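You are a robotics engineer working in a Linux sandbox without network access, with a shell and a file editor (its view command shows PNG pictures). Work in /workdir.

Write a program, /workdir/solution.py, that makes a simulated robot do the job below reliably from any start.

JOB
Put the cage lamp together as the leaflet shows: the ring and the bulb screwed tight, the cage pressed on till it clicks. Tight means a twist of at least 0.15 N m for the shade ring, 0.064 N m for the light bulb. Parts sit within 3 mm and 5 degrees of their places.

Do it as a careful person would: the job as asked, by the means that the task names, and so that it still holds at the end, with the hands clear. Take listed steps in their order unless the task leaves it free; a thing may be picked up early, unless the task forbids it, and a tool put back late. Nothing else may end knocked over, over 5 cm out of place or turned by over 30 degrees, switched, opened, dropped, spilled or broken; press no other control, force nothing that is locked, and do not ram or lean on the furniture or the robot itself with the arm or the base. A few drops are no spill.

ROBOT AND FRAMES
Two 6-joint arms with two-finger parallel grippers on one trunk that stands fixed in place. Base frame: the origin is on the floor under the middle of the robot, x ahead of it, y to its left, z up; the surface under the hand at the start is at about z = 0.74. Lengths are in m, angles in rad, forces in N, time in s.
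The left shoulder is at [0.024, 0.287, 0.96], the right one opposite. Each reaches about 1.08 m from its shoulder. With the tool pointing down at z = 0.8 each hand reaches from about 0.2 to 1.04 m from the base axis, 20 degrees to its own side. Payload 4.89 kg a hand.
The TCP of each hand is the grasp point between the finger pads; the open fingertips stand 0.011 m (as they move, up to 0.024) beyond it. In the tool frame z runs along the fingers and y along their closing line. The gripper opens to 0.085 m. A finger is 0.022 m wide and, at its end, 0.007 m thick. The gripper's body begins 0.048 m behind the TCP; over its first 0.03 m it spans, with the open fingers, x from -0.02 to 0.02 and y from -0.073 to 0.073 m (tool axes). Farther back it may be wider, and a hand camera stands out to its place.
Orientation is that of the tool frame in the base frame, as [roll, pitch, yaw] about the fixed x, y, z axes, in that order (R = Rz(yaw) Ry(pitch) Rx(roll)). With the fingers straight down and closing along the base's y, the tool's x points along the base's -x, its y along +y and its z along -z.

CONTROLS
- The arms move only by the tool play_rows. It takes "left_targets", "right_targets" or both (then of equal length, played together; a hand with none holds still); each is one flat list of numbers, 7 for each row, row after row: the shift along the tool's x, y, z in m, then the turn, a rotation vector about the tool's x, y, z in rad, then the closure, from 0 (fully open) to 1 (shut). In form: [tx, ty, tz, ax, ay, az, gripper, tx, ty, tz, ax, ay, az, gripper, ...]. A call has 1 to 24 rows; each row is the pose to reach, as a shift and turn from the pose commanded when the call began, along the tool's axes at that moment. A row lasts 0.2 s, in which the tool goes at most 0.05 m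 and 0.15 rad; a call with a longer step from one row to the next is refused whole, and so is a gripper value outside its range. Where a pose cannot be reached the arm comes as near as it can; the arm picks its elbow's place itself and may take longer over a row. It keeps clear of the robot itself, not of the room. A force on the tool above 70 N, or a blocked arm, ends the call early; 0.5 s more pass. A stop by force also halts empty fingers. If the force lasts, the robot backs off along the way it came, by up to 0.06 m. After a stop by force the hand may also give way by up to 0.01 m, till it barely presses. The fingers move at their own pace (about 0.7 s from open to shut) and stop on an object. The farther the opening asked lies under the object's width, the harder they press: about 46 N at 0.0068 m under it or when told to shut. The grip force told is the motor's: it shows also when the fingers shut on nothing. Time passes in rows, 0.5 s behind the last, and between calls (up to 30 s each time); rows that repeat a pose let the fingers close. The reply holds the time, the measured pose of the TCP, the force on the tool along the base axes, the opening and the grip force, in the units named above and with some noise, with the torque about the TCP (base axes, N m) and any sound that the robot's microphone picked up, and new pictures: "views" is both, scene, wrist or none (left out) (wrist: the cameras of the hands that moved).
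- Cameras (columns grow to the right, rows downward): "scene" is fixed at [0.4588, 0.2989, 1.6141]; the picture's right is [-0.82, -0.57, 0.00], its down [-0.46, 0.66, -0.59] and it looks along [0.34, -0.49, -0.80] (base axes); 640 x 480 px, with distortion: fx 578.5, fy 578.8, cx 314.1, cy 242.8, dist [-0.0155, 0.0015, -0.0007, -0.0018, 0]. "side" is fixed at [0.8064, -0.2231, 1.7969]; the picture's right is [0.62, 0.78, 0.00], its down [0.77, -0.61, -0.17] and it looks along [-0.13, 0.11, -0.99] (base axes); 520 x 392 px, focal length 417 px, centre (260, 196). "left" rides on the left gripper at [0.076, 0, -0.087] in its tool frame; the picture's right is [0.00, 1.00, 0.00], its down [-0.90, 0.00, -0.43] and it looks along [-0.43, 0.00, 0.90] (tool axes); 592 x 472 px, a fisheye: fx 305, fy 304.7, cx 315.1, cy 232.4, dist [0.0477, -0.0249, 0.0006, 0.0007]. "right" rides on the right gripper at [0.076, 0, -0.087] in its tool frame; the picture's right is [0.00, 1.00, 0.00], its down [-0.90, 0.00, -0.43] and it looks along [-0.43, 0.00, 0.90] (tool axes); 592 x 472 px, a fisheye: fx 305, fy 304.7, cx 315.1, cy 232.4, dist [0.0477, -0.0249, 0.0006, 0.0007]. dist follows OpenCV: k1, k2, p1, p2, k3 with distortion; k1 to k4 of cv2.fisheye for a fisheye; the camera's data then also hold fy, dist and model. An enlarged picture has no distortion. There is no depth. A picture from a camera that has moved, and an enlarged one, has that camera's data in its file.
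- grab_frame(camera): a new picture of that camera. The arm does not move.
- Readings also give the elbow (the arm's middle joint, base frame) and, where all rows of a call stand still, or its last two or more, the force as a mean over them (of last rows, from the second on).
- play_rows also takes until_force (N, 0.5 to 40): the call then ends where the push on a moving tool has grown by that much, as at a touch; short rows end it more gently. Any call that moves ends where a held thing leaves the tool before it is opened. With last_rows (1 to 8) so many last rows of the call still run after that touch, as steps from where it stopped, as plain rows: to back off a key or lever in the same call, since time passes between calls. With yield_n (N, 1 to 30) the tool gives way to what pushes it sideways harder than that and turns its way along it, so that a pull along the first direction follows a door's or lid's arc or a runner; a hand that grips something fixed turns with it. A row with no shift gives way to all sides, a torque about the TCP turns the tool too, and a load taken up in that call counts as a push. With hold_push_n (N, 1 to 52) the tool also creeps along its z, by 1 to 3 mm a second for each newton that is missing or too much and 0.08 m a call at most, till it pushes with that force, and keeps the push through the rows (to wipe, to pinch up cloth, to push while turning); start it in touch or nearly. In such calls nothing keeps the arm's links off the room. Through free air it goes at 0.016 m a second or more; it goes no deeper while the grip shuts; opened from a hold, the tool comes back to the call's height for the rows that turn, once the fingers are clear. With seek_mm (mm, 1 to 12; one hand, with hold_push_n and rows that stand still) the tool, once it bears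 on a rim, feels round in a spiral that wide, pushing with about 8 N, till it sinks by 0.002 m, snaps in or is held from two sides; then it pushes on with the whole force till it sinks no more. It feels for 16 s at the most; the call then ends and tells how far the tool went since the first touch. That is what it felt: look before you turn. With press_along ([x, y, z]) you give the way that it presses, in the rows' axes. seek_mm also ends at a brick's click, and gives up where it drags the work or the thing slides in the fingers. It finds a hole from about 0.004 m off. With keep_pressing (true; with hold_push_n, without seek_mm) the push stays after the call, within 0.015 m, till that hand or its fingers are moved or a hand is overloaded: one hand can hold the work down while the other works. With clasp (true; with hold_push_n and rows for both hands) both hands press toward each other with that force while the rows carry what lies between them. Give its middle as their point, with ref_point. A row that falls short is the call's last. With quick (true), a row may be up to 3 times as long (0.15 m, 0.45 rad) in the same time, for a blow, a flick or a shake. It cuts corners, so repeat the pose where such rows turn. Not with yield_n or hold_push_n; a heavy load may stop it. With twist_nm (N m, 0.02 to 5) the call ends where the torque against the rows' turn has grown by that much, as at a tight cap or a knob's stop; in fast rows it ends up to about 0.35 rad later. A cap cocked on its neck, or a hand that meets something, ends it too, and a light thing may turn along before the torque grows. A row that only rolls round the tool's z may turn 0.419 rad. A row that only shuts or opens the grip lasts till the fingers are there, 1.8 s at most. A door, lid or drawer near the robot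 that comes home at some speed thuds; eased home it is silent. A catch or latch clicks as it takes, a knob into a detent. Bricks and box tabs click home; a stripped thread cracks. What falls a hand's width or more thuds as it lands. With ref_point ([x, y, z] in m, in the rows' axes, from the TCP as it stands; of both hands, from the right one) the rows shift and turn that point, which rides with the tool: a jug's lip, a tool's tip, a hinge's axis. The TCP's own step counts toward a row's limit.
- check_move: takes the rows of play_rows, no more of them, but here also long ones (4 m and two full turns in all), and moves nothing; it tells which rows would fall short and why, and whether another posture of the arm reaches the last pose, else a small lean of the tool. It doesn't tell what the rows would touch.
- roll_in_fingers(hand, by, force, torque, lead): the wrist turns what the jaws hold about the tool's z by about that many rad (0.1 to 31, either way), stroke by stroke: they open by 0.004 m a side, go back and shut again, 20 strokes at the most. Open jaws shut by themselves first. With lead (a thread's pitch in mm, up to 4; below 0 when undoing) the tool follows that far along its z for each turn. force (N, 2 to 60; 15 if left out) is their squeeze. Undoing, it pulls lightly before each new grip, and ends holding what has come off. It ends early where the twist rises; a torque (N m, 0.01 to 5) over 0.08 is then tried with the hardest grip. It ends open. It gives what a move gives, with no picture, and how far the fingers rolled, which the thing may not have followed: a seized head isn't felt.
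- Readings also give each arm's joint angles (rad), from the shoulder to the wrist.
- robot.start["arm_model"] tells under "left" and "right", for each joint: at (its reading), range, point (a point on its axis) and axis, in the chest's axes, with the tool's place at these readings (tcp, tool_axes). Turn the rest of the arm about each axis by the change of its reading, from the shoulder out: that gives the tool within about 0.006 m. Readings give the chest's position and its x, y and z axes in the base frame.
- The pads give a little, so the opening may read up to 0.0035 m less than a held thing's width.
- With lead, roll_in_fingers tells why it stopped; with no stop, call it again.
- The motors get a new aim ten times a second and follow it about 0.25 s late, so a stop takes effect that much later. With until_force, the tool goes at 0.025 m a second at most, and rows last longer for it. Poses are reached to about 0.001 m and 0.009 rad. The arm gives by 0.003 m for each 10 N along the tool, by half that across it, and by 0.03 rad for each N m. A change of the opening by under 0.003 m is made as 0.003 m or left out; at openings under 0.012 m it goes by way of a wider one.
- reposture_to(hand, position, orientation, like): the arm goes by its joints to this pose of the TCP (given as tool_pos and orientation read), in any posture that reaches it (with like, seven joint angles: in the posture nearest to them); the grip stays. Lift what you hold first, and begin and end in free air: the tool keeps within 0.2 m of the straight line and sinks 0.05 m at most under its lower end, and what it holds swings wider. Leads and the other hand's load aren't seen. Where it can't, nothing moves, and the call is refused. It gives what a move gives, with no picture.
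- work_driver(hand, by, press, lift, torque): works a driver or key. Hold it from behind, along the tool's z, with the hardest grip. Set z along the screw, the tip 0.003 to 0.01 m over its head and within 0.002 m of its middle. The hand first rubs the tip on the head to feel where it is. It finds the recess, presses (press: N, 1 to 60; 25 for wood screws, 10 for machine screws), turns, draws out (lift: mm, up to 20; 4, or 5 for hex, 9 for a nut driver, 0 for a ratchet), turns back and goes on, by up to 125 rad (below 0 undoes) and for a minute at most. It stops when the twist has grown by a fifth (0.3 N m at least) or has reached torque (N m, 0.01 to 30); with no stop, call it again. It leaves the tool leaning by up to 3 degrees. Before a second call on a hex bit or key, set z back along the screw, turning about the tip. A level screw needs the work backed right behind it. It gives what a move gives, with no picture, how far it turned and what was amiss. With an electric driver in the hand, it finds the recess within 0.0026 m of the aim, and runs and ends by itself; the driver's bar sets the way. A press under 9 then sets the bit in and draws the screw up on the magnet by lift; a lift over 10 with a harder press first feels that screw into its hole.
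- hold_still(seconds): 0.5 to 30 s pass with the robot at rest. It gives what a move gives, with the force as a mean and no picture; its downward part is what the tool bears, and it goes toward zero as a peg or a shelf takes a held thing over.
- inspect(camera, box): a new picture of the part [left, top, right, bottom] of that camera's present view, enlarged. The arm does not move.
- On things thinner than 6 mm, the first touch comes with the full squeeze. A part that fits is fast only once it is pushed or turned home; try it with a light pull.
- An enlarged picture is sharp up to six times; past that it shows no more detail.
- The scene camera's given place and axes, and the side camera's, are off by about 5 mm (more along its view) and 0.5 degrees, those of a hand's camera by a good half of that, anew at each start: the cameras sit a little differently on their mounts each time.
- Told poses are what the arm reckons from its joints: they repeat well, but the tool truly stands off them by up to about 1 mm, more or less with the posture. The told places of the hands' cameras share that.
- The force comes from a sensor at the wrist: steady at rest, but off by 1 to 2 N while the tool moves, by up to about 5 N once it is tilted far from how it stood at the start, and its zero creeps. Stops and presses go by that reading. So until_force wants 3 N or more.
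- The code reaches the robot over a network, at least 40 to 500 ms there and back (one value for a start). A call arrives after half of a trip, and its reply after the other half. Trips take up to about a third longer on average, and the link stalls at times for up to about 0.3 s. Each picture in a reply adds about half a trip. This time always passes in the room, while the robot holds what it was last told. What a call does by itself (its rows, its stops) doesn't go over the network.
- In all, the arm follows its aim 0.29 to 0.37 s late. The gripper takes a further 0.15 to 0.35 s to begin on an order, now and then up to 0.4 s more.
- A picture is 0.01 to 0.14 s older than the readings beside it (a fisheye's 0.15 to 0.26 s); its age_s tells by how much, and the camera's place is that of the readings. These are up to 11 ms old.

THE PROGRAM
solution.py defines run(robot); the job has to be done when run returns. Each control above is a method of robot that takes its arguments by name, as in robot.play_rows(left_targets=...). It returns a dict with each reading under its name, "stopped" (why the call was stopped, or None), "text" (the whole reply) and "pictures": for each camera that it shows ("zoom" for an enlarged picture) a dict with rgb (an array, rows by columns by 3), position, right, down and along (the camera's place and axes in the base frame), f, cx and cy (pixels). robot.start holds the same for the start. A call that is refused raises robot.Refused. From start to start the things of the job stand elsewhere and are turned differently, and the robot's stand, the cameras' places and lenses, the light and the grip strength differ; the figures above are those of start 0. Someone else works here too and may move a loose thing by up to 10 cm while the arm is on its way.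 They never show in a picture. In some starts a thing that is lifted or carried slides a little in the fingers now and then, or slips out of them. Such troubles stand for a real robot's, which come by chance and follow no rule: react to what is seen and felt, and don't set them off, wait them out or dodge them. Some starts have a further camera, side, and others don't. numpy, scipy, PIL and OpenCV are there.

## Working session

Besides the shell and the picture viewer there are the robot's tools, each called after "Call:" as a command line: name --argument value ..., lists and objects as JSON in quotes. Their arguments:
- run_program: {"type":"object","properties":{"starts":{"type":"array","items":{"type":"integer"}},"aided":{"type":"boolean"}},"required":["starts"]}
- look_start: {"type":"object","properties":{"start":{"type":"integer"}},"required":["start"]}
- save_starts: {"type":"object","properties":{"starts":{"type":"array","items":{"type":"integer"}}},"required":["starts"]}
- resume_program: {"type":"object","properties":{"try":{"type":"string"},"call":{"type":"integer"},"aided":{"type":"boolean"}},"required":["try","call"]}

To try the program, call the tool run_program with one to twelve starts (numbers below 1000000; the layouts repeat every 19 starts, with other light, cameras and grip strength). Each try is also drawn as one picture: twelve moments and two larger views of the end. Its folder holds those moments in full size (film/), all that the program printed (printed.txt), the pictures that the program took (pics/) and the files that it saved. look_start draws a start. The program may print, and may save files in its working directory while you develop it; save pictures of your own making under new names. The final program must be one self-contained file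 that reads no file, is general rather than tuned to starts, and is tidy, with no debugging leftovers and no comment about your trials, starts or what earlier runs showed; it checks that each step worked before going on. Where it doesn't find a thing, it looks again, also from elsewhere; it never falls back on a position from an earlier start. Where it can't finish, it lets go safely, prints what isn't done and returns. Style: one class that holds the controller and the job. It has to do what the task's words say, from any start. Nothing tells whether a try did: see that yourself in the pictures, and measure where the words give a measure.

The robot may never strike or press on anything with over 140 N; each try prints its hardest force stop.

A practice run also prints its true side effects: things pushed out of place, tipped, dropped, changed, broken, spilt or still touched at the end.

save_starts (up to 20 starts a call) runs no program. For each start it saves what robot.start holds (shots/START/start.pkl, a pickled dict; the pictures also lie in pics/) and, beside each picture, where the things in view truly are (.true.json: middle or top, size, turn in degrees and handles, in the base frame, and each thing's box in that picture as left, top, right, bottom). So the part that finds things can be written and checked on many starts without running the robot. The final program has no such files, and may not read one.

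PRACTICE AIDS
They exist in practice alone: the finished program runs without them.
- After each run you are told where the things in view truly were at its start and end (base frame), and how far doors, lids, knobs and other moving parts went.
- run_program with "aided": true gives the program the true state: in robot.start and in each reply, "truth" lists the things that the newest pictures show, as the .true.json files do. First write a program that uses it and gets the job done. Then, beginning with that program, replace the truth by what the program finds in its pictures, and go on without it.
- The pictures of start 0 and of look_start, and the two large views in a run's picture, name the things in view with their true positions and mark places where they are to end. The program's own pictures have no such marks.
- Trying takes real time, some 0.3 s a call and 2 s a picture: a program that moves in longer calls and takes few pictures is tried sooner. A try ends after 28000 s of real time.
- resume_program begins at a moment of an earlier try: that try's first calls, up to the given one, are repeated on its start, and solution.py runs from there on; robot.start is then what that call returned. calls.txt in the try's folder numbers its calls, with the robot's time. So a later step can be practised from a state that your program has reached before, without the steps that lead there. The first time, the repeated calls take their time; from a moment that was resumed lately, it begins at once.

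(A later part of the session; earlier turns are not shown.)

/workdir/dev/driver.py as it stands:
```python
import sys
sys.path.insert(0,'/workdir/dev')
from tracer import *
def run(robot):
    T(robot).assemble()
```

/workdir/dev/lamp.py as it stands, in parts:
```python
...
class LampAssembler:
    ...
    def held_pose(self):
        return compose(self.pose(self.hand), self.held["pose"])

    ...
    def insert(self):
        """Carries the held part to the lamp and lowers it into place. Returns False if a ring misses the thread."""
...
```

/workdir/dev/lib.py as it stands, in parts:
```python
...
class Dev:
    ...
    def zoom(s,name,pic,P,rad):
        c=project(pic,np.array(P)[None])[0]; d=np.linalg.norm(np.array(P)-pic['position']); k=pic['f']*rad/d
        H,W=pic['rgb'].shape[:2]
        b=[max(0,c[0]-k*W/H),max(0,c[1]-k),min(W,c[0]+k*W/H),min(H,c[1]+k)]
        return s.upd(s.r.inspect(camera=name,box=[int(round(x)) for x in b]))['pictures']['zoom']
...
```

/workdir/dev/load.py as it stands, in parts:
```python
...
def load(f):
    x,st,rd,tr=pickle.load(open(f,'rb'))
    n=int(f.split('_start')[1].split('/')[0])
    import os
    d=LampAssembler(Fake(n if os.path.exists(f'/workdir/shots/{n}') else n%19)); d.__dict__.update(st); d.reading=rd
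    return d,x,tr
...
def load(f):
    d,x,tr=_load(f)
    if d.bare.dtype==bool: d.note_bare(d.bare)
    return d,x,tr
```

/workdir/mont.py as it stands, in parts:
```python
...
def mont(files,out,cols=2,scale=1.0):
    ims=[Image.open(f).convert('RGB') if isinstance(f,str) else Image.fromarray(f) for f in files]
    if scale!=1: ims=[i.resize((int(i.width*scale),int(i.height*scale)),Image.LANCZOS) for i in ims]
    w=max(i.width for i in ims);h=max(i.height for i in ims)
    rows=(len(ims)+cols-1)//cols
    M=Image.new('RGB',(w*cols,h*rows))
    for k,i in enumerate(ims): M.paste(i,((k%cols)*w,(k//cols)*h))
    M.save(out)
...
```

View /workdir/runs/026_start3071/film.png

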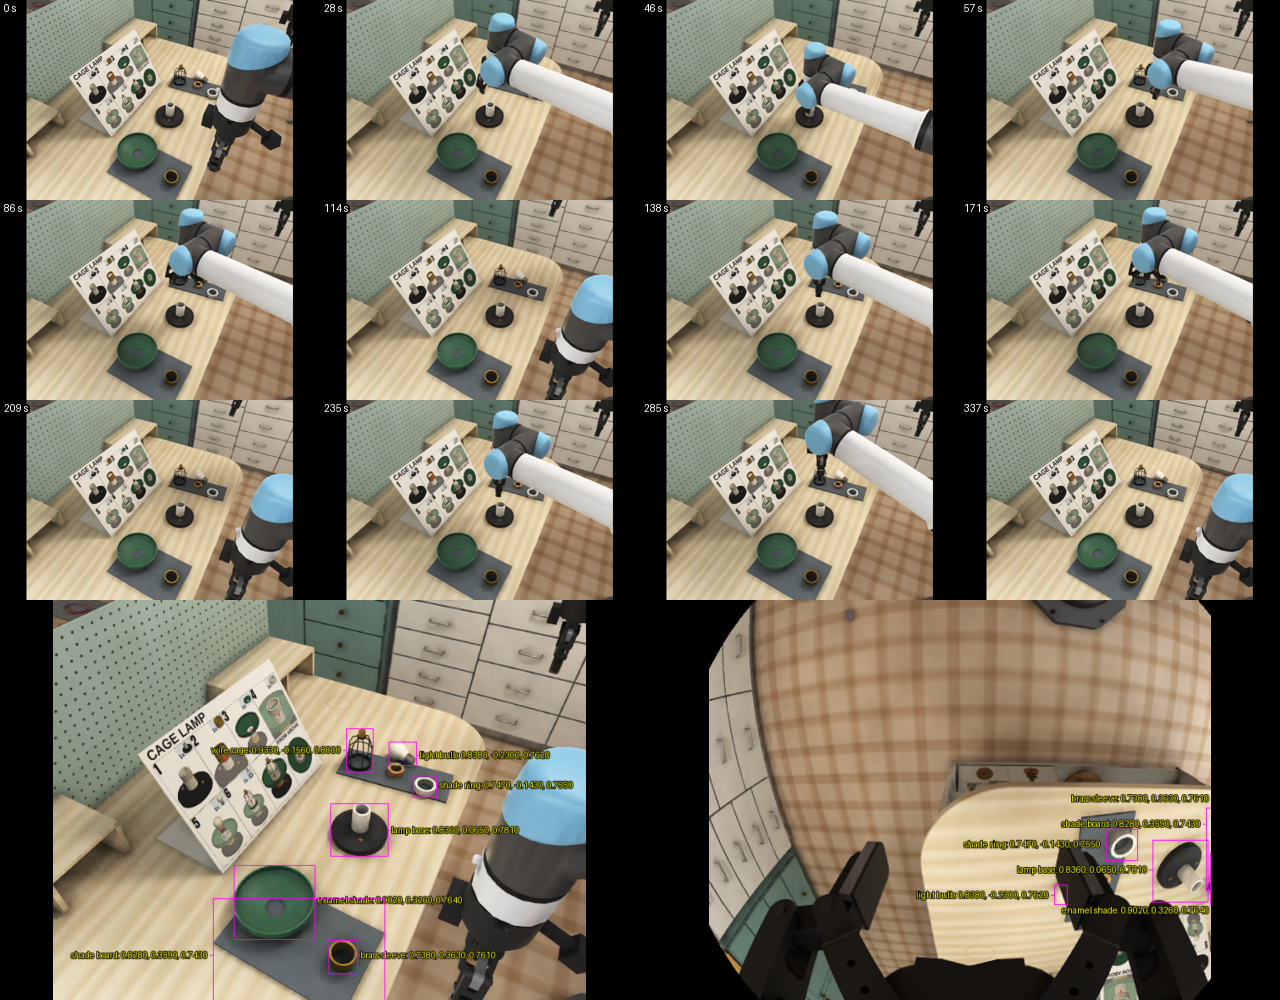

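```bash
cd /workdir && cp solution.py dev/solution_v1.py && head -75 runs/026_start3071/calls.txt | awk '{printf "%s:%s:%s  ", $1,$2,$4}'; echo; ls runs/026_start3071/pics | grep png | tr '\n' ' '; cat mont.py dev/tr.sh dev/load.py
```

```text
1:1.1:play_rows  2:3.7:play_rows  3:3.9:grab_frame  4:5.0:play_rows  5:8.1:play_rows  6:8.3:grab_frame  7:19.6:play_rows  8:22.9:play_rows  9:23.9:play_rows  10:28.4:play_rows  11:28.6:grab_frame  12:28.9:inspect  13:30.9:play_rows  14:32.9:play_rows  15:34.3:play_rows  16:34.5:inspect  17:37.6:play_rows  18:37.8:inspect  19:39.4:play_rows  20:42.5:play_rows  21:43.9:play_rows  22:46.0:play_rows  23:47.5:play_rows  24:49.1:play_rows  25:49.3:inspect  26:51.6:play_rows  27:53.3:hold_still  28:54.8:play_rows  29:56.9:play_rows  30:58.9:play_rows  31:62.3:play_rows  32:62.5:grab_frame  33:63.7:play_rows  34:66.9:play_rows  35:67.1:grab_frame  36:77.5:play_rows  37:80.8:play_rows  38:81.8:play_rows  39:86.2:play_rows  40:86.4:grab_frame  41:86.7:inspect  42:90.7:play_rows  43:90.8:grab_frame  44:91.1:inspect  45:92.9:play_rows  46:94.9:play_rows  47:96.0:play_rows  48:99.0:play_rows  49:99.2:grab_frame  50:100.4:play_rows  51:103.6:play_rows  52:103.8:grab_frame  53:114.2:play_rows  54:117.5:play_rows  55:118.5:play_rows  56:123.2:play_rows  57:123.4:grab_frame  58:123.7:inspect  59:127.6:play_rows  60:127.8:grab_frame  61:128.1:inspect  62:129.8:play_rows  63:133.7:play_rows  64:133.9:grab_frame  65:134.1:inspect  66:138.1:play_rows  67:138.3:grab_frame  68:138.6:inspect  69:140.3:play_rows  70:142.4:play_rows  71:143.4:play_rows  72:146.5:play_rows  73:146.7:grab_frame  74:147.8:play_rows  75:151.1:play_rows  
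000_left.png 000_right.png 000_scene.png 000_side.png 003_left.png 007_right.png 014_left.png 015_zoom.png 020_zoom.png 022_zoom.png 031_zoom.png 041_left.png 044_right.png 051_left.png 052_zoom.png 054_left.png 055_zoom.png 062_left.png 065_right.png 072_left.png 073_zoom.png 075_left.png 076_zoom.png 080_left.png 081_zoom.png 084_left.png 085_zoom.png 091_left.png 094_right.png 101_left.png 102_zoom.png 104_left.png 105_zoom.png 109_left.png 110_zoom.png 112_left.png 113_zoom.png 119_left.png 122_right.png 128_left.png 129_zoom.png 132_left.png 133_zoom.png 136_left.png 137_zoom.png 139_left.png 140_zoom.png 146_left.png 149_right.png 155_left.png 156_zoom.png 158_left.png 160_zoom.png 163_left.png 164_zoom.png 166_left.png 167_zoom.png 173_left.png 176_right.png 182_left.png 183_zoom.png 185_left.png 186_zoom.png 190_left.png 191_zoom.png 193_left.png 194_zoom.png import sys
from PIL import Image
def mont(files,out,cols=2,scale=1.0):
    ims=[Image.open(f).convert('RGB') if isinstance(f,str) else Image.fromarray(f) for f in files]
    if scale!=1: ims=[i.resize((int(i.width*scale),int(i.height*scale)),Image.LANCZOS) for i in ims]
    w=max(i.width for i in ims);h=max(i.height for i in ims)
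    rows=(len(ims)+cols-1)//cols
    M=Image.new('RGB',(w*cols,h*rows))
    for k,i in enumerate(ims): M.paste(i,((k%cols)*w,(k//cols)*h))
    M.save(out)
if __name__=='__main__':
    mont(sys.argv[4:],sys.argv[1],int(sys.argv[2]),float(sys.argv[3]))
#!/bin/bash
# context of the first errors of each try of a run
for d in /workdir/runs/$1_*; do if grep -q -E '!!|check_hold|heard: [^s]' $d/trace.txt; then echo "=== $d"; grep -v "0.00/0.00/0" $d/trace.txt | awk '{l[NR]=$0} /!!|check_hold|heard: [^s]/{ if(NR-last>3){for(i=NR-'${2:-4}';i<=NR;i++) print substr(l[i],1,200); print "--"; n++} last=NR; if(n>='${3:-2}') exit}'; fi; done
import sys,pickle,glob
sys.path.insert(0,'/workdir/dev')
from lamp import *
from fake import Fake
from viz import *
np.set_printoptions(precision=4,suppress=True,linewidth=200)
def load(f):
    x,st,rd,tr=pickle.load(open(f,'rb'))
    n=int(f.split('_start')[1].split('/')[0])
    import os
    d=LampAssembler(Fake(n if os.path.exists(f'/workdir/shots/{n}') else n%19)); d.__dict__.update(st); d.reading=rd
    return d,x,tr
_load=load
def load(f):
    d,x,tr=_load(f)
    if d.bare.dtype==bool: d.note_bare(d.bare)
    return d,x,tr
```

```bash
cd /workdir && P=runs/026_start3071/pics && python mont.py v/a.png 3 0.7 $P/014_left.png $P/015_zoom.png $P/041_left.png $P/051_left.png $P/052_zoom.png $P/055_zoom.png && cp dev/driver.py solution.py
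```

```text
(no output)
```

View /workdir/v/a.png

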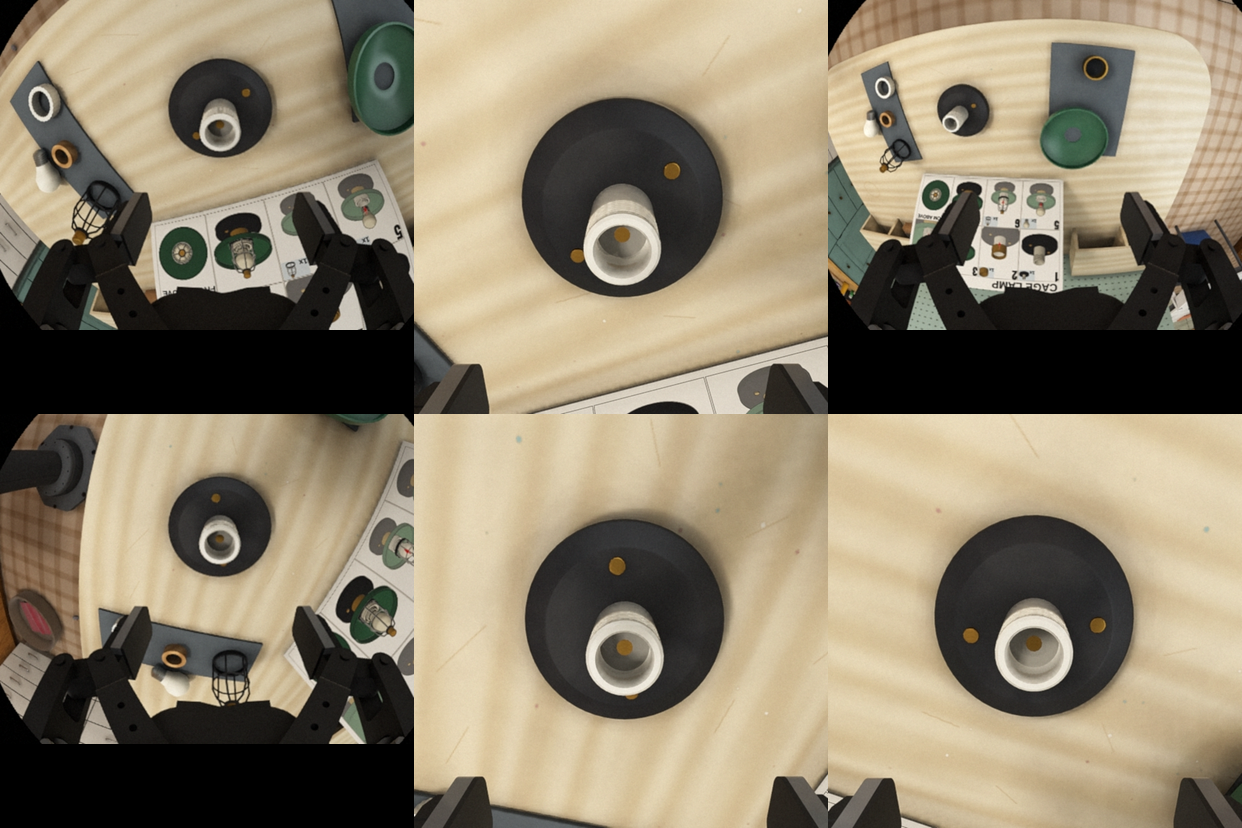

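Call:
run_program --starts '[3071,64]' --aided true

```text
start 3071: the program ran to its end; ended at 804 s after 399 calls; force stops 0; side effects: none; picture: runs/027_start3071/film.png
truly, at the start (base frame, m): lamp base middle [0.876, 0.088, 0.781], turned 111.0 degrees; brass sleeve middle [0.738, 0.363, 0.761], turned -92.0 degrees; enamel shade middle [0.902, 0.326, 0.764], turned 70.0 degrees; shade ring middle [0.747, -0.143, 0.755], turned 77.0 degrees; light bulb middle [0.838, -0.23, 0.762], turned 162.0 degrees; wire cage middle [0.933, -0.156, 0.8], turned 6.0 degrees; shade board middle [0.828, 0.359, 0.743], turned -92.0 degrees; bulb board middle [0.834, -0.166, 0.752], turned -84.0 degrees
truly, at the end (base frame, m): lamp base middle [0.739, 0.038, 0.781], turned 110.0 degrees; brass sleeve middle [0.739, 0.038, 0.779], turned -98.0 degrees; enamel shade middle [0.739, 0.039, 0.812], turned -32.0 degrees; shade ring middle [0.739, 0.038, 0.806], turned 54.0 degrees; light bulb middle [0.739, 0.038, 0.838], turned -149.0 degrees; wire cage middle [0.739, 0.038, 0.852], turned 36.0 degrees; shade board middle [0.828, 0.359, 0.743], turned -92.0 degrees
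The lamp is put together.

start 64: the program ran to its end; ended at 747 s after 375 calls; force stops 0; side effects: none; picture: runs/027_start64/film.png
truly, at the start (base frame, m): lamp base middle [0.844, 0.092, 0.781], turned 69.0 degrees; brass sleeve middle [0.748, 0.34, 0.761], turned -88.0 degrees; enamel shade middle [0.883, 0.345, 0.764], turned -88.0 degrees; shade ring middle [0.835, -0.236, 0.753], turned 2.0 degrees; light bulb middle [0.693, -0.197, 0.763], turned -166.0 degrees; wire cage middle [0.956, -0.16, 0.776], turned -174.0 degrees; shade board middle [0.838, 0.344, 0.743], turned -88.0 degrees; bulb board middle [0.832, -0.165, 0.752], turned -97.0 degrees
truly, at the end (base frame, m): lamp base middle [0.758, 0.026, 0.781], turned 72.0 degrees; brass sleeve middle [0.758, 0.025, 0.779], turned -91.0 degrees; enamel shade middle [0.759, 0.025, 0.812], turned 173.0 degrees; shade ring middle [0.758, 0.026, 0.806], turned -11.0 degrees; light bulb middle [0.758, 0.026, 0.838], turned -157.0 degrees; wire cage middle [0.964, -0.164, 0.776], turned -150.0 degrees; shade board middle [0.838, 0.344, 0.743], turned -88.0 degrees
Trouble: the cage is no longer where it was.
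Trouble: the right hand didn't get where it was sent.
Trouble: the right hand didn't get where it was sent.
Trouble: the right hand didn't get where it was sent.
Trouble: the right hand didn't get where it was sent.
Trouble: the right hand didn't get where it was sent.
Trouble: the cage has slipped from the fingers.
Not done: pressing on the cage.
```

```bash
cd /workdir && cp dev/solution_v1.py solution.py; head -60 runs/027_start3071/trace.txt | cut -c1-190; dev/tr.sh 027 8 4 | sed -n '/start64/,$p'
```

```text
   0.0 #0  survey
   8.1 #6    recognise base 0.74 (array([0.876, 0.089, 0.738]), 'err [ 0.2  1.2 -1.6] tilt 0.2/0')
   8.1 #6    recognise sleeve 0.53 (array([0.738, 0.365, 0.745]), 'err [-0.5  1.6 -1. ] tilt 0.3/0')
   8.1 #6    recognise shade 0.55 (array([0.901, 0.328, 0.744]), 'err [-0.7  2.2 -2.3] tilt 0.1/0')
   8.1 #6    recognise ring 0.80 (array([ 0.749, -0.144,  0.745]), 'err [ 1.4 -3.  -1.8] tilt 16.3/0')
   8.1 #6    recognise holder 0.68 (array([ 0.834, -0.171,  0.746]), '')
   8.1 #6    recognise bulb 0.62 (array([ 0.809, -0.224,  0.736]), 'err [ 3.  -5.9 -5.6] tilt 59.9/85')
   8.1 #6    recognise cage 0.50 (array([ 0.933, -0.162,  0.746]), 'err [-0.2 -5.6  0.4] tilt 0.5/0')
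  21.4 #8  place_base
  21.4 #8   locate base
  26.9 #12     recognise base 0.79 (array([0.876, 0.09 , 0.74 ]), 'err [0.3 1.9 0. ] tilt 0.2/0')
  26.9 #12     recognise shade 0.73 (array([0.902, 0.329, 0.745]), 'err [-0.5  3.2 -1.3] tilt 0.3/0')
  26.9 #12   pick base
  26.9 #12     grip base ('left', 'cost -0.01', 'direct', True, 'w', 0.0388, 0.057, 'z', array([ 0.,  0., -1.]), 'x', array([-1.,  0., -0.]), 'lean 0.00') 0.0s
  33.0 #16     refit base 0.81 d [-0.9 -0.3  0.1] 0.1 err [-0.6  1.5  0.2] tilt 0.2/0
  36.2 #18     refit base 0.79 d [ 0.  -0.3 -0. ] 0.2 err [-0.7  1.2  0.1] tilt 0.4/0
  45.6 #23     hold 0.0388 [0.0, -1.5, 0.0]
  47.3 #25     refit base 0.81 d [-0.3  1.3 -0.4] 0.0 err [-0.6  1.5 -0.4] tilt 0.4/0
  47.3 #25   put_down
  53.1 #27      stop: ['stopped in row 7 (left hand): the force on the tool changed by as much as was asked; the commanded pose now li'] [0.7379, 0.0381, 0.816] [-0.1, 0.0, -5.3] 0.0 0.0388 
  56.5 #29  calibrate_camera right
  87.7 #45    calib [ 0.0028  0.0018  0.0008 -0.0046 -0.0028 -0.0003] [0.7379 0.0373 0.7399] 0.00022545058270719798
  87.7 #45  calibrate_camera left
 121.3 #61    calib [-0.0022 -0.001   0.0002  0.0026  0.0027  0.    ] [0.7399 0.0384 0.7402] 0.00033490356781158665
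 121.3 #61  put_on sleeve
 121.3 #61   locate sleeve
 126.2 #65     recognise sleeve 0.79 (array([0.74 , 0.363, 0.744]), 'err [ 1.6 -0.1 -1.9] tilt 0.2/0')
 126.2 #65     recognise shade 0.60 (array([0.904, 0.326, 0.744]), 'err [ 1.6  0.4 -2.2] tilt 0.2/0')
 126.2 #65   pick sleeve
 126.2 #65     grip sleeve ('left', 'cost -0.01', 'direct', True, 'w', 0.049, 0.067, 'z', array([ 0.,  0., -1.]), 'x', array([-1., -0., -0.]), 'lean 0.00') 0.3s
 131.9 #69     refit sleeve 0.72 d [0.1 0.2 0.6] 0.3 err [ 1.7  0.1 -1.2] tilt 0.5/0
 135.1 #71     refit sleeve 0.71 d [ 0.  -0.1  0.1] 0.1 err [ 1.7  0.  -1.2] tilt 0.6/0
 144.8 #76     hold 0.0488 [-0.3, 0.7, 0.8]
 146.8 #78     refit sleeve 0.75 d [0.  0.3 0.6] 0.1 err [ 1.6  0.1 -0.3] tilt 0.7/0
 146.8 #78   insert
 146.8 #78    carry_low
 156.3 #83     refit sleeve 0.71 d [-0.2 -0.  -0. ] 0.2 err [ 0.8  0.3 -1.1] tilt 0.6/1
 156.3 #84     lamp 0.74 d [-0.2 -0.1 -0.3] err [ 0.7  0.3 -0.1] tilt 0.0/0
 169.1 #88      stop: ['stopped in row 12 (left hand): the force on the tool changed by as much as was asked; the commanded pose now l'] [0.7404, 0.0378, 0.7889] [0.5, 0.2, 1.0] 0.01 0.0484 
 172.9 #90   check_seat sleeve
 172.9 #91     refit sleeve 0.84 d [ 0.3 -0.4  0.2] 0.1 err [ 1.  -0.1 -0.7] tilt 0.1/0
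 172.9 #91  put_on shade
 172.9 #91   locate shade
 178.4 #95     recognise shade 0.81 (array([0.903, 0.327, 0.745]), 'err [ 0.9  0.8 -0.6] tilt 0.0/0')
 178.4 #95   pick shade
 178.4 #95     grip shade ('left', 'cost -0.01', 'direct', True, 'w', 0.0036, 0.022, 'z', array([-0., -0., -1.]), 'x', array([-1.,  0.,  0.]), 'lean 0.00') 0.0s
 184.3 #99     refit shade 0.79 d [ 0.2 -0.1 -0.1] 0.1 err [ 1.   0.6 -0.7] tilt 0.1/0
 187.8 #101     refit shade 0.76 d [ 0.   0.1 -0.3] 0.1 err [ 1.1  0.8 -1. ] tilt 0.1/0
 197.1 #106     hold 0.0036 [0.5, 0.5, 0.6]
 199.2 #108     refit shade 0.72 d [-0.4  0.6 -0.8] 0.2 err [ 1.4  0.1 -1.4] tilt 0.3/0
 199.2 #108   insert
 199.2 #108    carry_low
 212.9 #115     refit shade 0.64 d [ 0.9  2.5 -0.6] 0.5 err [ 1.  -0.2 -1.7] tilt 0.7/1
 212.9 #116     lamp 0.46 d [ 0.1  0.1 -0.1] err [ 0.8  0.4 -0.2] tilt 0.0/0
 215.1 #118     refit shade 0.66 d [ 0.3  0.2 -0.1] 0.1 err [ 1.2  0.3 -2.2] tilt 0.1/1
 215.1 #119     lamp 0.41 d [ 0.   0.4 -0.1] err [ 0.8  0.8 -0.3] tilt 0.0/0
 223.8 #122      stop: ['stopped in row 21 (left hand): the force on the tool changed by as much as was asked; the commanded pose now l'] [0.6645, 0.0558, 0.8414] [0.5, 0.5, 1.2] 0.02 0.0028
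 227.3 #124   check_seat shade
 227.3 #125     refit shade 0.74 d [0.5 0.3 1.4] 0.1 err [ 1.3  0.2 -1.2] tilt 0.1/0
 227.3 #125  screw ring
=== /workdir/runs/027_start64
 674.9 #339    locate cage
 684.7 #346      recognise cage 0.43 (array([ 0.962, -0.213,  0.787]), 'err [ 1.4  0.1 -1.1] tilt 102.7/103')
 684.7 #346      recognise holder 0.79 (array([ 0.833, -0.165,  0.745]), '')
 684.7 #346    pick cage
 684.7 #346      grip cage ('right', 'cost 3.15', 'direct', False, 'w', 0.0638, 0.082, 'z', array([ 0.12,  0.05, -0.99]), 'x', array([-0.13,  0.99,  0.04]), 'lean 1.83') 0.2s
 696.4 #350      refit cage 0.51 d [-0.5  0.3 -0.2] 0.2 err [ 0.9  0.5 -1.2] tilt 102.5/103
 700.0 #352      refit cage 0.55 d [-0.2  0.  -0.1] 0.1 err [ 0.7  0.5 -1.3] tilt 102.6/103
 710.2 #357      hold 0.0641 [1.1, 0.3, 0.6]
 712.9 #358     check_hold
--
```

```bash
cd /workdir && cat dev/fake.py; cat runs/026_start3071/pics/052_zoom.json; echo; sed -n '/press_cage/,$p' runs/027_start64/trace.txt | grep -v "recognise \(holder\|sleeve\|shade\|ring\|bulb\)" | cut -c1-230 | head -90
```

```text
import pickle
class Fake:
    def __init__(s,n=0): s.start=pickle.load(open(f'/workdir/shots/{n}/start.pkl','rb'))
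{"position": [0.8167, 0.1228, 1.0141], "right": [0.941, 0.3383, 0.0056], "down": [0.3034, -0.8511, 0.4285], "along": [0.1497, -0.4015, -0.9036], "f": 569.2, "cx": 302.4, "cy": 435.2, "age_s": 0.171}
 674.9 #339  press_cage
 674.9 #339   put_on cage
 674.9 #339    locate cage
 684.7 #346      recognise cage 0.43 (array([ 0.962, -0.213,  0.787]), 'err [ 1.4  0.1 -1.1] tilt 102.7/103')
 684.7 #346    pick cage
 684.7 #346      grip cage ('right', 'cost 3.15', 'direct', False, 'w', 0.0638, 0.082, 'z', array([ 0.12,  0.05, -0.99]), 'x', array([-0.13,  0.99,  0.04]), 'lean 1.83') 0.2s
 696.4 #350      refit cage 0.51 d [-0.5  0.3 -0.2] 0.2 err [ 0.9  0.5 -1.2] tilt 102.5/103
 700.0 #352      refit cage 0.55 d [-0.2  0.  -0.1] 0.1 err [ 0.7  0.5 -1.3] tilt 102.6/103
 710.2 #357      hold 0.0641 [1.1, 0.3, 0.6]
 712.9 #358     check_hold
 714.6 #360      refit cage FAILED 0.19
 714.6 #360     !! pick the cage is no longer where it was
 714.6 #360    !! put_on the cage is no longer where it was
 714.6 #360   !! press_cage the cage is no longer where it was
 714.6 #360  free_hand
 717.5 #361   put_down
 719.2 #362    !! put_down the right hand didn't get where it was sent
 719.2 #362   !! free_hand the right hand didn't get where it was sent
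 719.2 #362  free_hand
 721.2 #363   put_down
 722.7 #364    !! put_down the right hand didn't get where it was sent
 722.7 #364   !! free_hand the right hand didn't get where it was sent
 722.7 #364  free_hand
 724.7 #365   put_down
 726.4 #366    !! put_down the right hand didn't get where it was sent
 726.4 #366   !! free_hand the right hand didn't get where it was sent
 726.4 #366  free_hand
 728.5 #367   put_down
 729.9 #368    !! put_down the right hand didn't get where it was sent
 729.9 #368   !! free_hand the right hand didn't get where it was sent
 729.9 #368  free_hand
 732.0 #369   put_down
 733.7 #370    !! put_down the right hand didn't get where it was sent
 733.7 #370   !! free_hand the right hand didn't get where it was sent
 733.7 #370  free_hand
 735.7 #371     stop: ['stopped in row 5 (right hand): the held thing left the tool; the commanded pose is now the measured one'] [0.9578, -0.1626, 0.8325] [-1.3, -1.2, 11.7] -0.04 0.0 None
 735.7 #371   check_hold
 737.5 #372    !! check_hold the cage has slipped from the fingers
 737.5 #372   !! free_hand the cage has slipped from the fingers
 737.5 #372  free_hand
```

View /workdir/runs/027_start64/film.png

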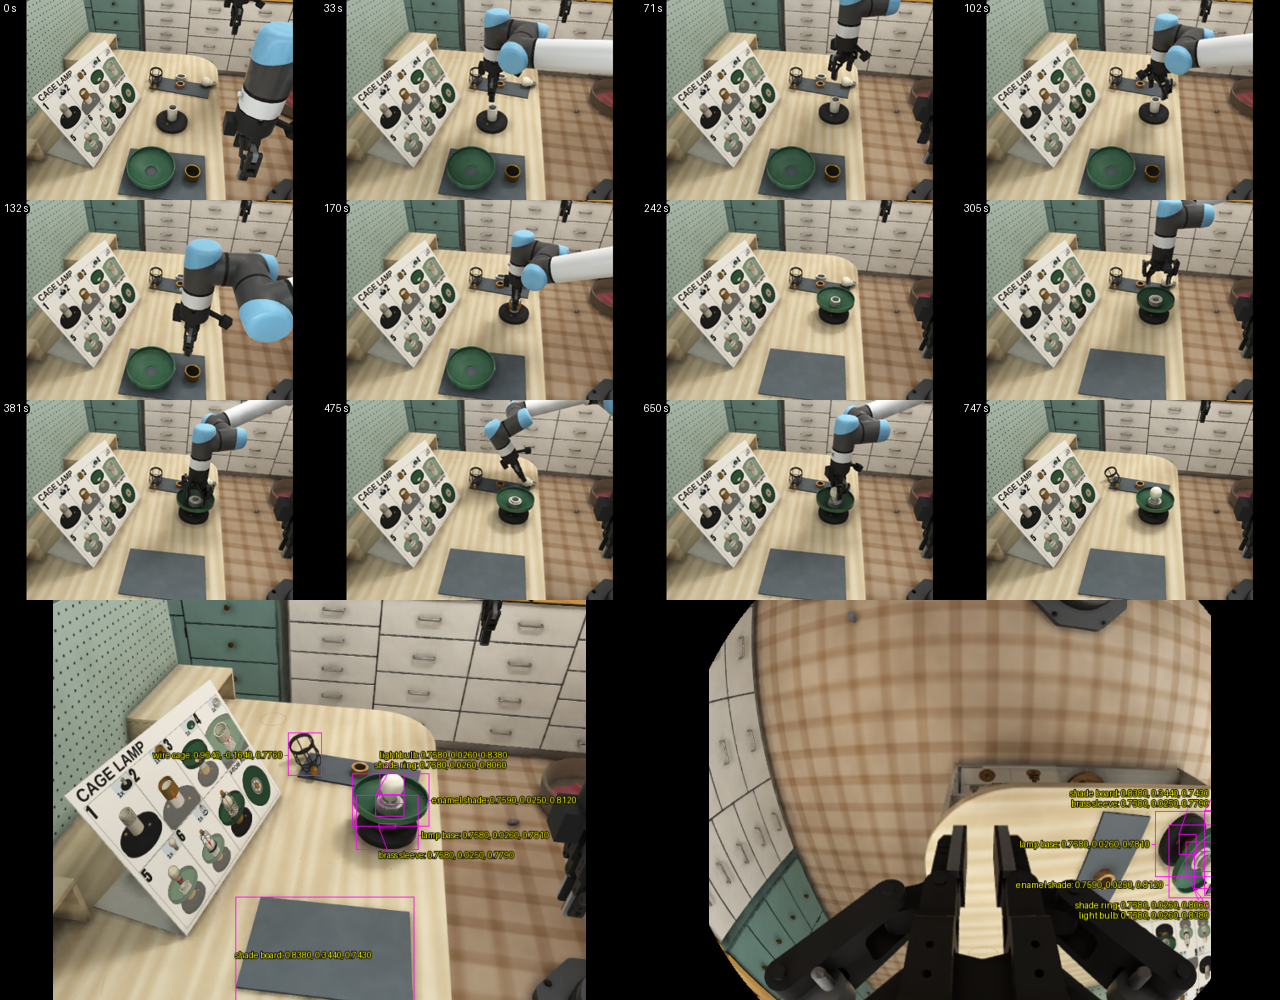

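```bash
cd /workdir && P=runs/027_start64/pics && ls $P | grep png | tail -6 | tr '\n' ' ' && ls runs/027_start64/*.pkl | tail -3 && cat dev/viz.py && python - <<'EOF'
import sys,glob; sys.path.insert(0,'/workdir/dev'); sys.path.insert(0,'/workdir')
from load import *
from mont import mont
f=sorted(glob.glob('/workdir/runs/027_start64/*refit_fail.pkl'))[0]
d,x,tr=load(f)
print(tr['wire cage']); print({k:v for k,v in d.reading.items() if k.startswith('right')})
print(d.held['width'], d.held_pose(), d.leaflet)
fs=sorted(glob.glob('/workdir/runs/027_start64/pics/*zoom.png'))[-3:]
mont(fs,'/workdir/v/a.png',3,0.8)
EOF
```

```text
389_zoom.png 392_right.png 393_zoom.png 397_zoom.png 399_zoom.png 407_zoom.png runs/027_start64/0463_rec_bulb.pkl
runs/027_start64/0684_rec_cage.pkl
runs/027_start64/0714_refit_fail.pkl
from lamp import *
def draw(d,pic,items,others=None,scale=1):
    im=pic['rgb'].copy()
    if scale!=1: im=cv2.resize(im,None,fx=scale,fy=scale,interpolation=cv2.INTER_CUBIC)
    for name,pose in items:
        P,N,B=d.outline(name,pose,pic,others or {})
        for u in (project(pic,P)+0.5)*scale-0.5: cv2.circle(im,tuple(np.round(u*16).astype(int)),14,(255,0,0),-1,cv2.LINE_AA,4)
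    return im
def label(im,t):
    cv2.putText(im,t,(4,16),0,0.55,(0,0,0),3); cv2.putText(im,t,(4,16),0,0.55,(255,255,0),1); return im
{'name': 'wire cage', 'centre': [0.959, -0.159, 0.777], 'size': [0.066, 0.066, 0.109], 'yaw': -174.0, 'tilt': 98, 'foot_top_z': [0.734, 0.821]}
{'right_tool_pos': [0.9551, -0.1612, 0.8094], 'right_orientation': [3.024, -0.035, 1.705], 'right_contact_force': [-2.2, -0.3, 6.6], 'right_mean force': [-2.34, -0.18, 6.46], 'right_torque': [-0.05, 0.26, -0.04], 'right_width': 0.058, 'right_grip_force': 43.2, 'right_joint angles': [0.127, 1.262, 0.0, 0.44, 1.819, 1.536, 1.569], 'right_elbow': [0.461, -0.3609, 1.089]}
0.058 (array([ 0.9597, -0.212 ,  0.8205]), array([[-0.9951, -0.0225, -0.0959],
       [-0.0985,  0.2183,  0.9709],
       [-0.0009,  0.9756, -0.2194]])) (array([1.0481, 0.1587, 0.74  ]), array([[ 0.9856,  0.1692,  0.    ],
       [-0.1692,  0.9856,  0.    ],
       [ 0.    ,  0.    ,  1.    ]]), np.float64(0.21521302722631355))
```

View /workdir/v/a.png

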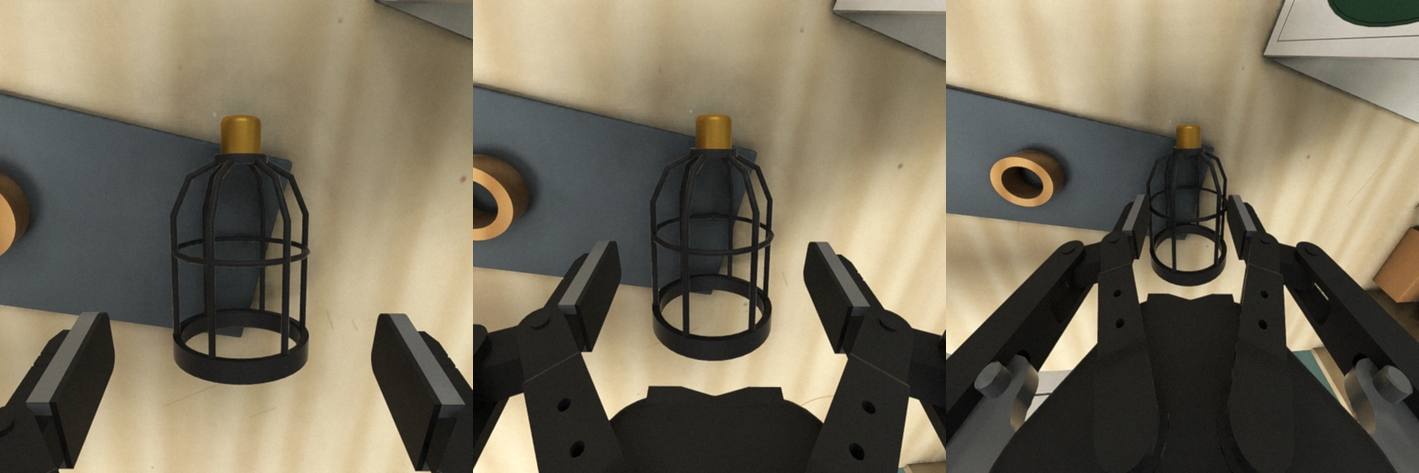

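```bash
cd /workdir && python - <<'EOF'
import glob,os,json
from mont import mont
out=[]
for r in ['025_start52','025_start59','026_start62','026_start64','026_start2070']:
    fs=sorted(glob.glob(f'runs/{r}/pics/*.png'))
    names=[os.path.basename(f)[:-4] for f in fs]
    idx=[i for i in range(6,len(fs)-1) if names[i].endswith('left') and names[i+1].endswith('right') and names[i-1].endswith('zoom')]
    calls=[l.split() for l in open(f'runs/{r}/calls.txt')]
    print(r,[names[i-3:i+1] for i in idx],[ (c[0],c[1]) for c in calls if c[-1]=='hold_still'])
    for i in idx: out+=fs[i-2:i]
mont(out,'v/a.png',4,0.55)
EOF
```

```text
025_start52 [['082_zoom', '087_zoom', '089_zoom', '095_left']] []
025_start59 [['371_right', '372_zoom', '377_zoom', '382_left']] []
026_start62 [['082_zoom', '087_zoom', '089_zoom', '095_left']] []
026_start64 [['121_zoom', '125_zoom', '127_zoom', '139_left'], ['456_zoom', '457_zoom', '459_zoom', '467_left'], ['484_zoom', '486_zoom', '494_zoom', '502_left']] [('399', '816.7')]
026_start2070 [['082_left', '083_zoom', '088_zoom', '094_left']] []
```

View /workdir/v/a.png

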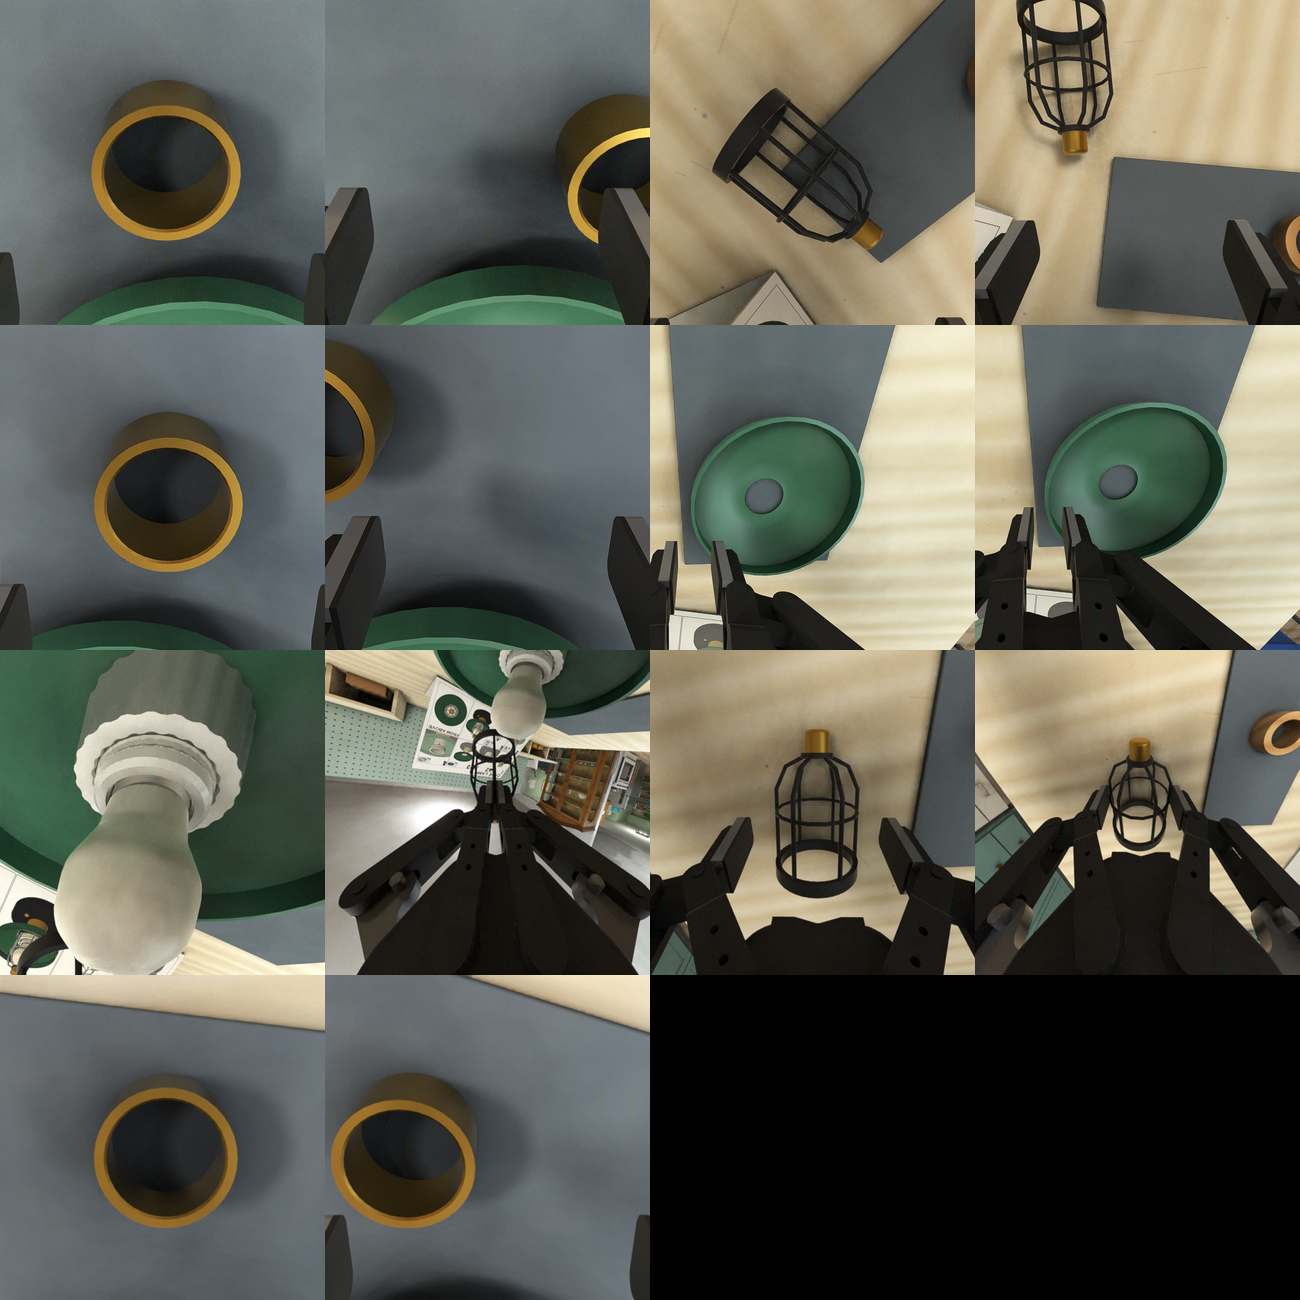

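```bash
cd /workdir && python - <<'EOF'
import glob,os,json
from mont import mont
fs=sorted(glob.glob('runs/026_start64/pics/*zoom.png'))
fs=[f for f in fs if 405<int(os.path.basename(f)[:3])<496]
print([os.path.basename(f)[:3] for f in fs])
mont(fs[-20:],'v/a.png',5,0.45)
EOF
sed -n '355,445p' runs/026_start64/calls.txt | awk '{printf "%s:%s:%s  ", $1,$2,$4}'; grep -l check_hold runs/0{19,20,21,22,23,24}_*/trace.txt | while read f; do echo $f; grep -B3 -A2 check_hold $f | grep -i "cage" | cut -c1-150 | head -3; done
```

```text
['407', '411', '413', '420', '429', '432', '436', '438', '445', '453', '454', '456', '457', '459', '477', '480', '484', '486', '494']
355:729.0:play_rows  356:729.2:grab_frame  357:729.6:inspect  358:733.6:play_rows  359:733.8:grab_frame  360:734.2:inspect  361:739.3:play_rows  362:744.6:play_rows  363:746.0:play_rows  364:746.3:inspect  365:749.7:play_rows  366:749.9:inspect  367:751.7:play_rows  368:754.8:play_rows  369:756.2:play_rows  370:758.5:play_rows  371:760.0:play_rows  372:762.0:play_rows  373:762.3:inspect  374:765.5:play_rows  375:769.6:play_rows  376:771.2:play_rows  377:773.3:play_rows  378:774.6:play_rows  379:776.4:play_rows  380:776.7:grab_frame  381:777.0:inspect  382:781.0:play_rows  383:781.3:grab_frame  384:781.6:inspect  385:791.1:play_rows  386:795.4:play_rows  387:796.9:play_rows  388:797.1:inspect  389:800.3:play_rows  390:800.6:inspect  391:802.4:play_rows  392:805.4:play_rows  393:806.9:play_rows  394:809.2:play_rows  395:810.6:play_rows  396:812.7:play_rows  397:812.9:inspect  398:815.0:play_rows  399:816.7:hold_still  400:819.6:play_rows  401:821.0:play_rows  402:826.3:play_rows  403:827.8:play_rows  404:828.0:inspect  405:829.0:inspect  406:831.3:play_rows  407:831.5:inspect  408:832.4:inspect  409:834.1:play_rows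  410:834.4:inspect  411:837.2:play_rows  412:842.3:play_rows  413:843.7:play_rows  414:845.1:play_rows  415:847.2:play_rows  416:849.0:play_rows  417:852.3:play_rows  418:852.5:grab_frame  419:854.7:play_rows  420:860.2:play_rows  421:860.4:grab_frame  422:873.0:play_rows  423:876.3:play_rows  424:877.3:play_rows  425:881.0:play_rows  426:881.2:grab_frame  427:881.6:inspect  428:885.6:play_rows  429:885.8:grab_frame  430:886.2:inspect  431:896.6:play_rows  432:899.7:play_rows  433:901.2:play_rows  434:901.4:inspect  435:904.8:play_rows  436:905.0:inspect  437:906.8:play_rows  438:909.9:play_rows  439:912.2:play_rows  440:915.4:play_rows  441:916.8:play_rows  442:918.9:play_rows  443:919.1:inspect  444:922.0:play_rows  445:923.6:play_rows  runs/019_start16/trace.txt
 732.7 #373      refit cage 0.61 d [-0.1  1.  -0.2] 0.2 err [-1.2  0.4 -1.9] tilt 102.9/103
 736.9 #375      !! check_hold the cage has slipped from the fingers
 736.9 #375     !! insert the cage has slipped from the fingers
runs/019_start29/trace.txt
 667.2 #337      refit cage 0.58 d [-0.2  0.3 -0. ] 0.2 err [-0.4 -0.5 -1.7] tilt 103.1/103
 671.6 #339      !! check_hold the cage has slipped from the fingers
 671.6 #339     !! insert the cage has slipped from the fingers
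runs/021_start27/trace.txt
runs/021_start38/trace.txt
runs/021_start48/trace.txt
runs/022_start12/trace.txt
1162.9 #587      refit cage 0.53 d [-0.1 -0.4  1. ] 0.6 err [-0.  -0.5 -1.3] tilt 0.6/0
1171.4 #592    DROP cage 0.87 {'name': 'wire cage', 'centre': [0.772, 0.001, 0.882], 'size': [0.066, 0.066, 0.109], 'yaw': 42.0, 'tilt': 15, 'foot_top
1173.1 #593     !! check_hold the cage has slipped from the fingers
runs/022_start2/trace.txt
runs/022_start27/trace.txt
runs/022_start4/trace.txt
runs/022_start48/trace.txt
runs/022_start9/trace.txt
1115.7 #570      refit cage 0.59 d [ 1.1  0.9 -0.1] 0.5 err [ 1.   0.7 -0.7] tilt 102.8/102
1126.4 #575    DROP cage 0.86 {'name': 'wire cage', 'centre': [0.676, -0.061, 0.054], 'size': [0.066, 0.066, 0.109], 'yaw': 17.0, 'tilt': 0, 'foot_top
1128.2 #576     !! check_hold the cage has slipped from the fingers
runs/023_start1/trace.txt
1029.2 #540     DROP cage [ 0.81 -0.13  0.95] {'name': 'wire cage', 'centre': [0.837, -0.153, 0.77], 'size': [0.066, 0.066, 0.109], 'yaw': -4.0, 'tilt
1030.9 #541      !! check_hold the cage has slipped from the fingers
1030.9 #541     !! insert the cage has slipped from the fingers
runs/023_start10/trace.txt
runs/023_start13/trace.txt
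1193.1 #613     DROP cage [ 0.8  -0.15  0.95] {'name': 'wire cage', 'centre': [0.896, -0.326, 0.776], 'size': [0.066, 0.066, 0.109], 'yaw': -151.0, 't
1195.0 #614      !! check_hold the cage has slipped from the fingers
1195.0 #614     !! insert the cage has slipped from the fingers
runs/023_start27/trace.txt
1022.6 #553     DROP cage [ 0.83 -0.2   0.94] {'name': 'wire cage', 'centre': [0.792, -0.17, 0.77], 'size': [0.066, 0.066, 0.109], 'yaw': -56.0, 'tilt
1024.3 #554      !! check_hold the cage has slipped from the fingers
1024.3 #554     !! insert the cage has slipped from the fingers
runs/023_start3/trace.txt
1080.8 #531     DROP cage [ 0.79 -0.15  0.95] {'name': 'wire cage', 'centre': [0.831, -0.027, 0.771], 'size': [0.066, 0.066, 0.109], 'yaw': -74.0, 'ti
1082.9 #532      !! check_hold the cage has slipped from the fingers
1082.9 #532     !! insert the cage has slipped from the fingers
runs/023_start5/trace.txtgrep: runs/020_*/trace.txt: No such file or directory
```

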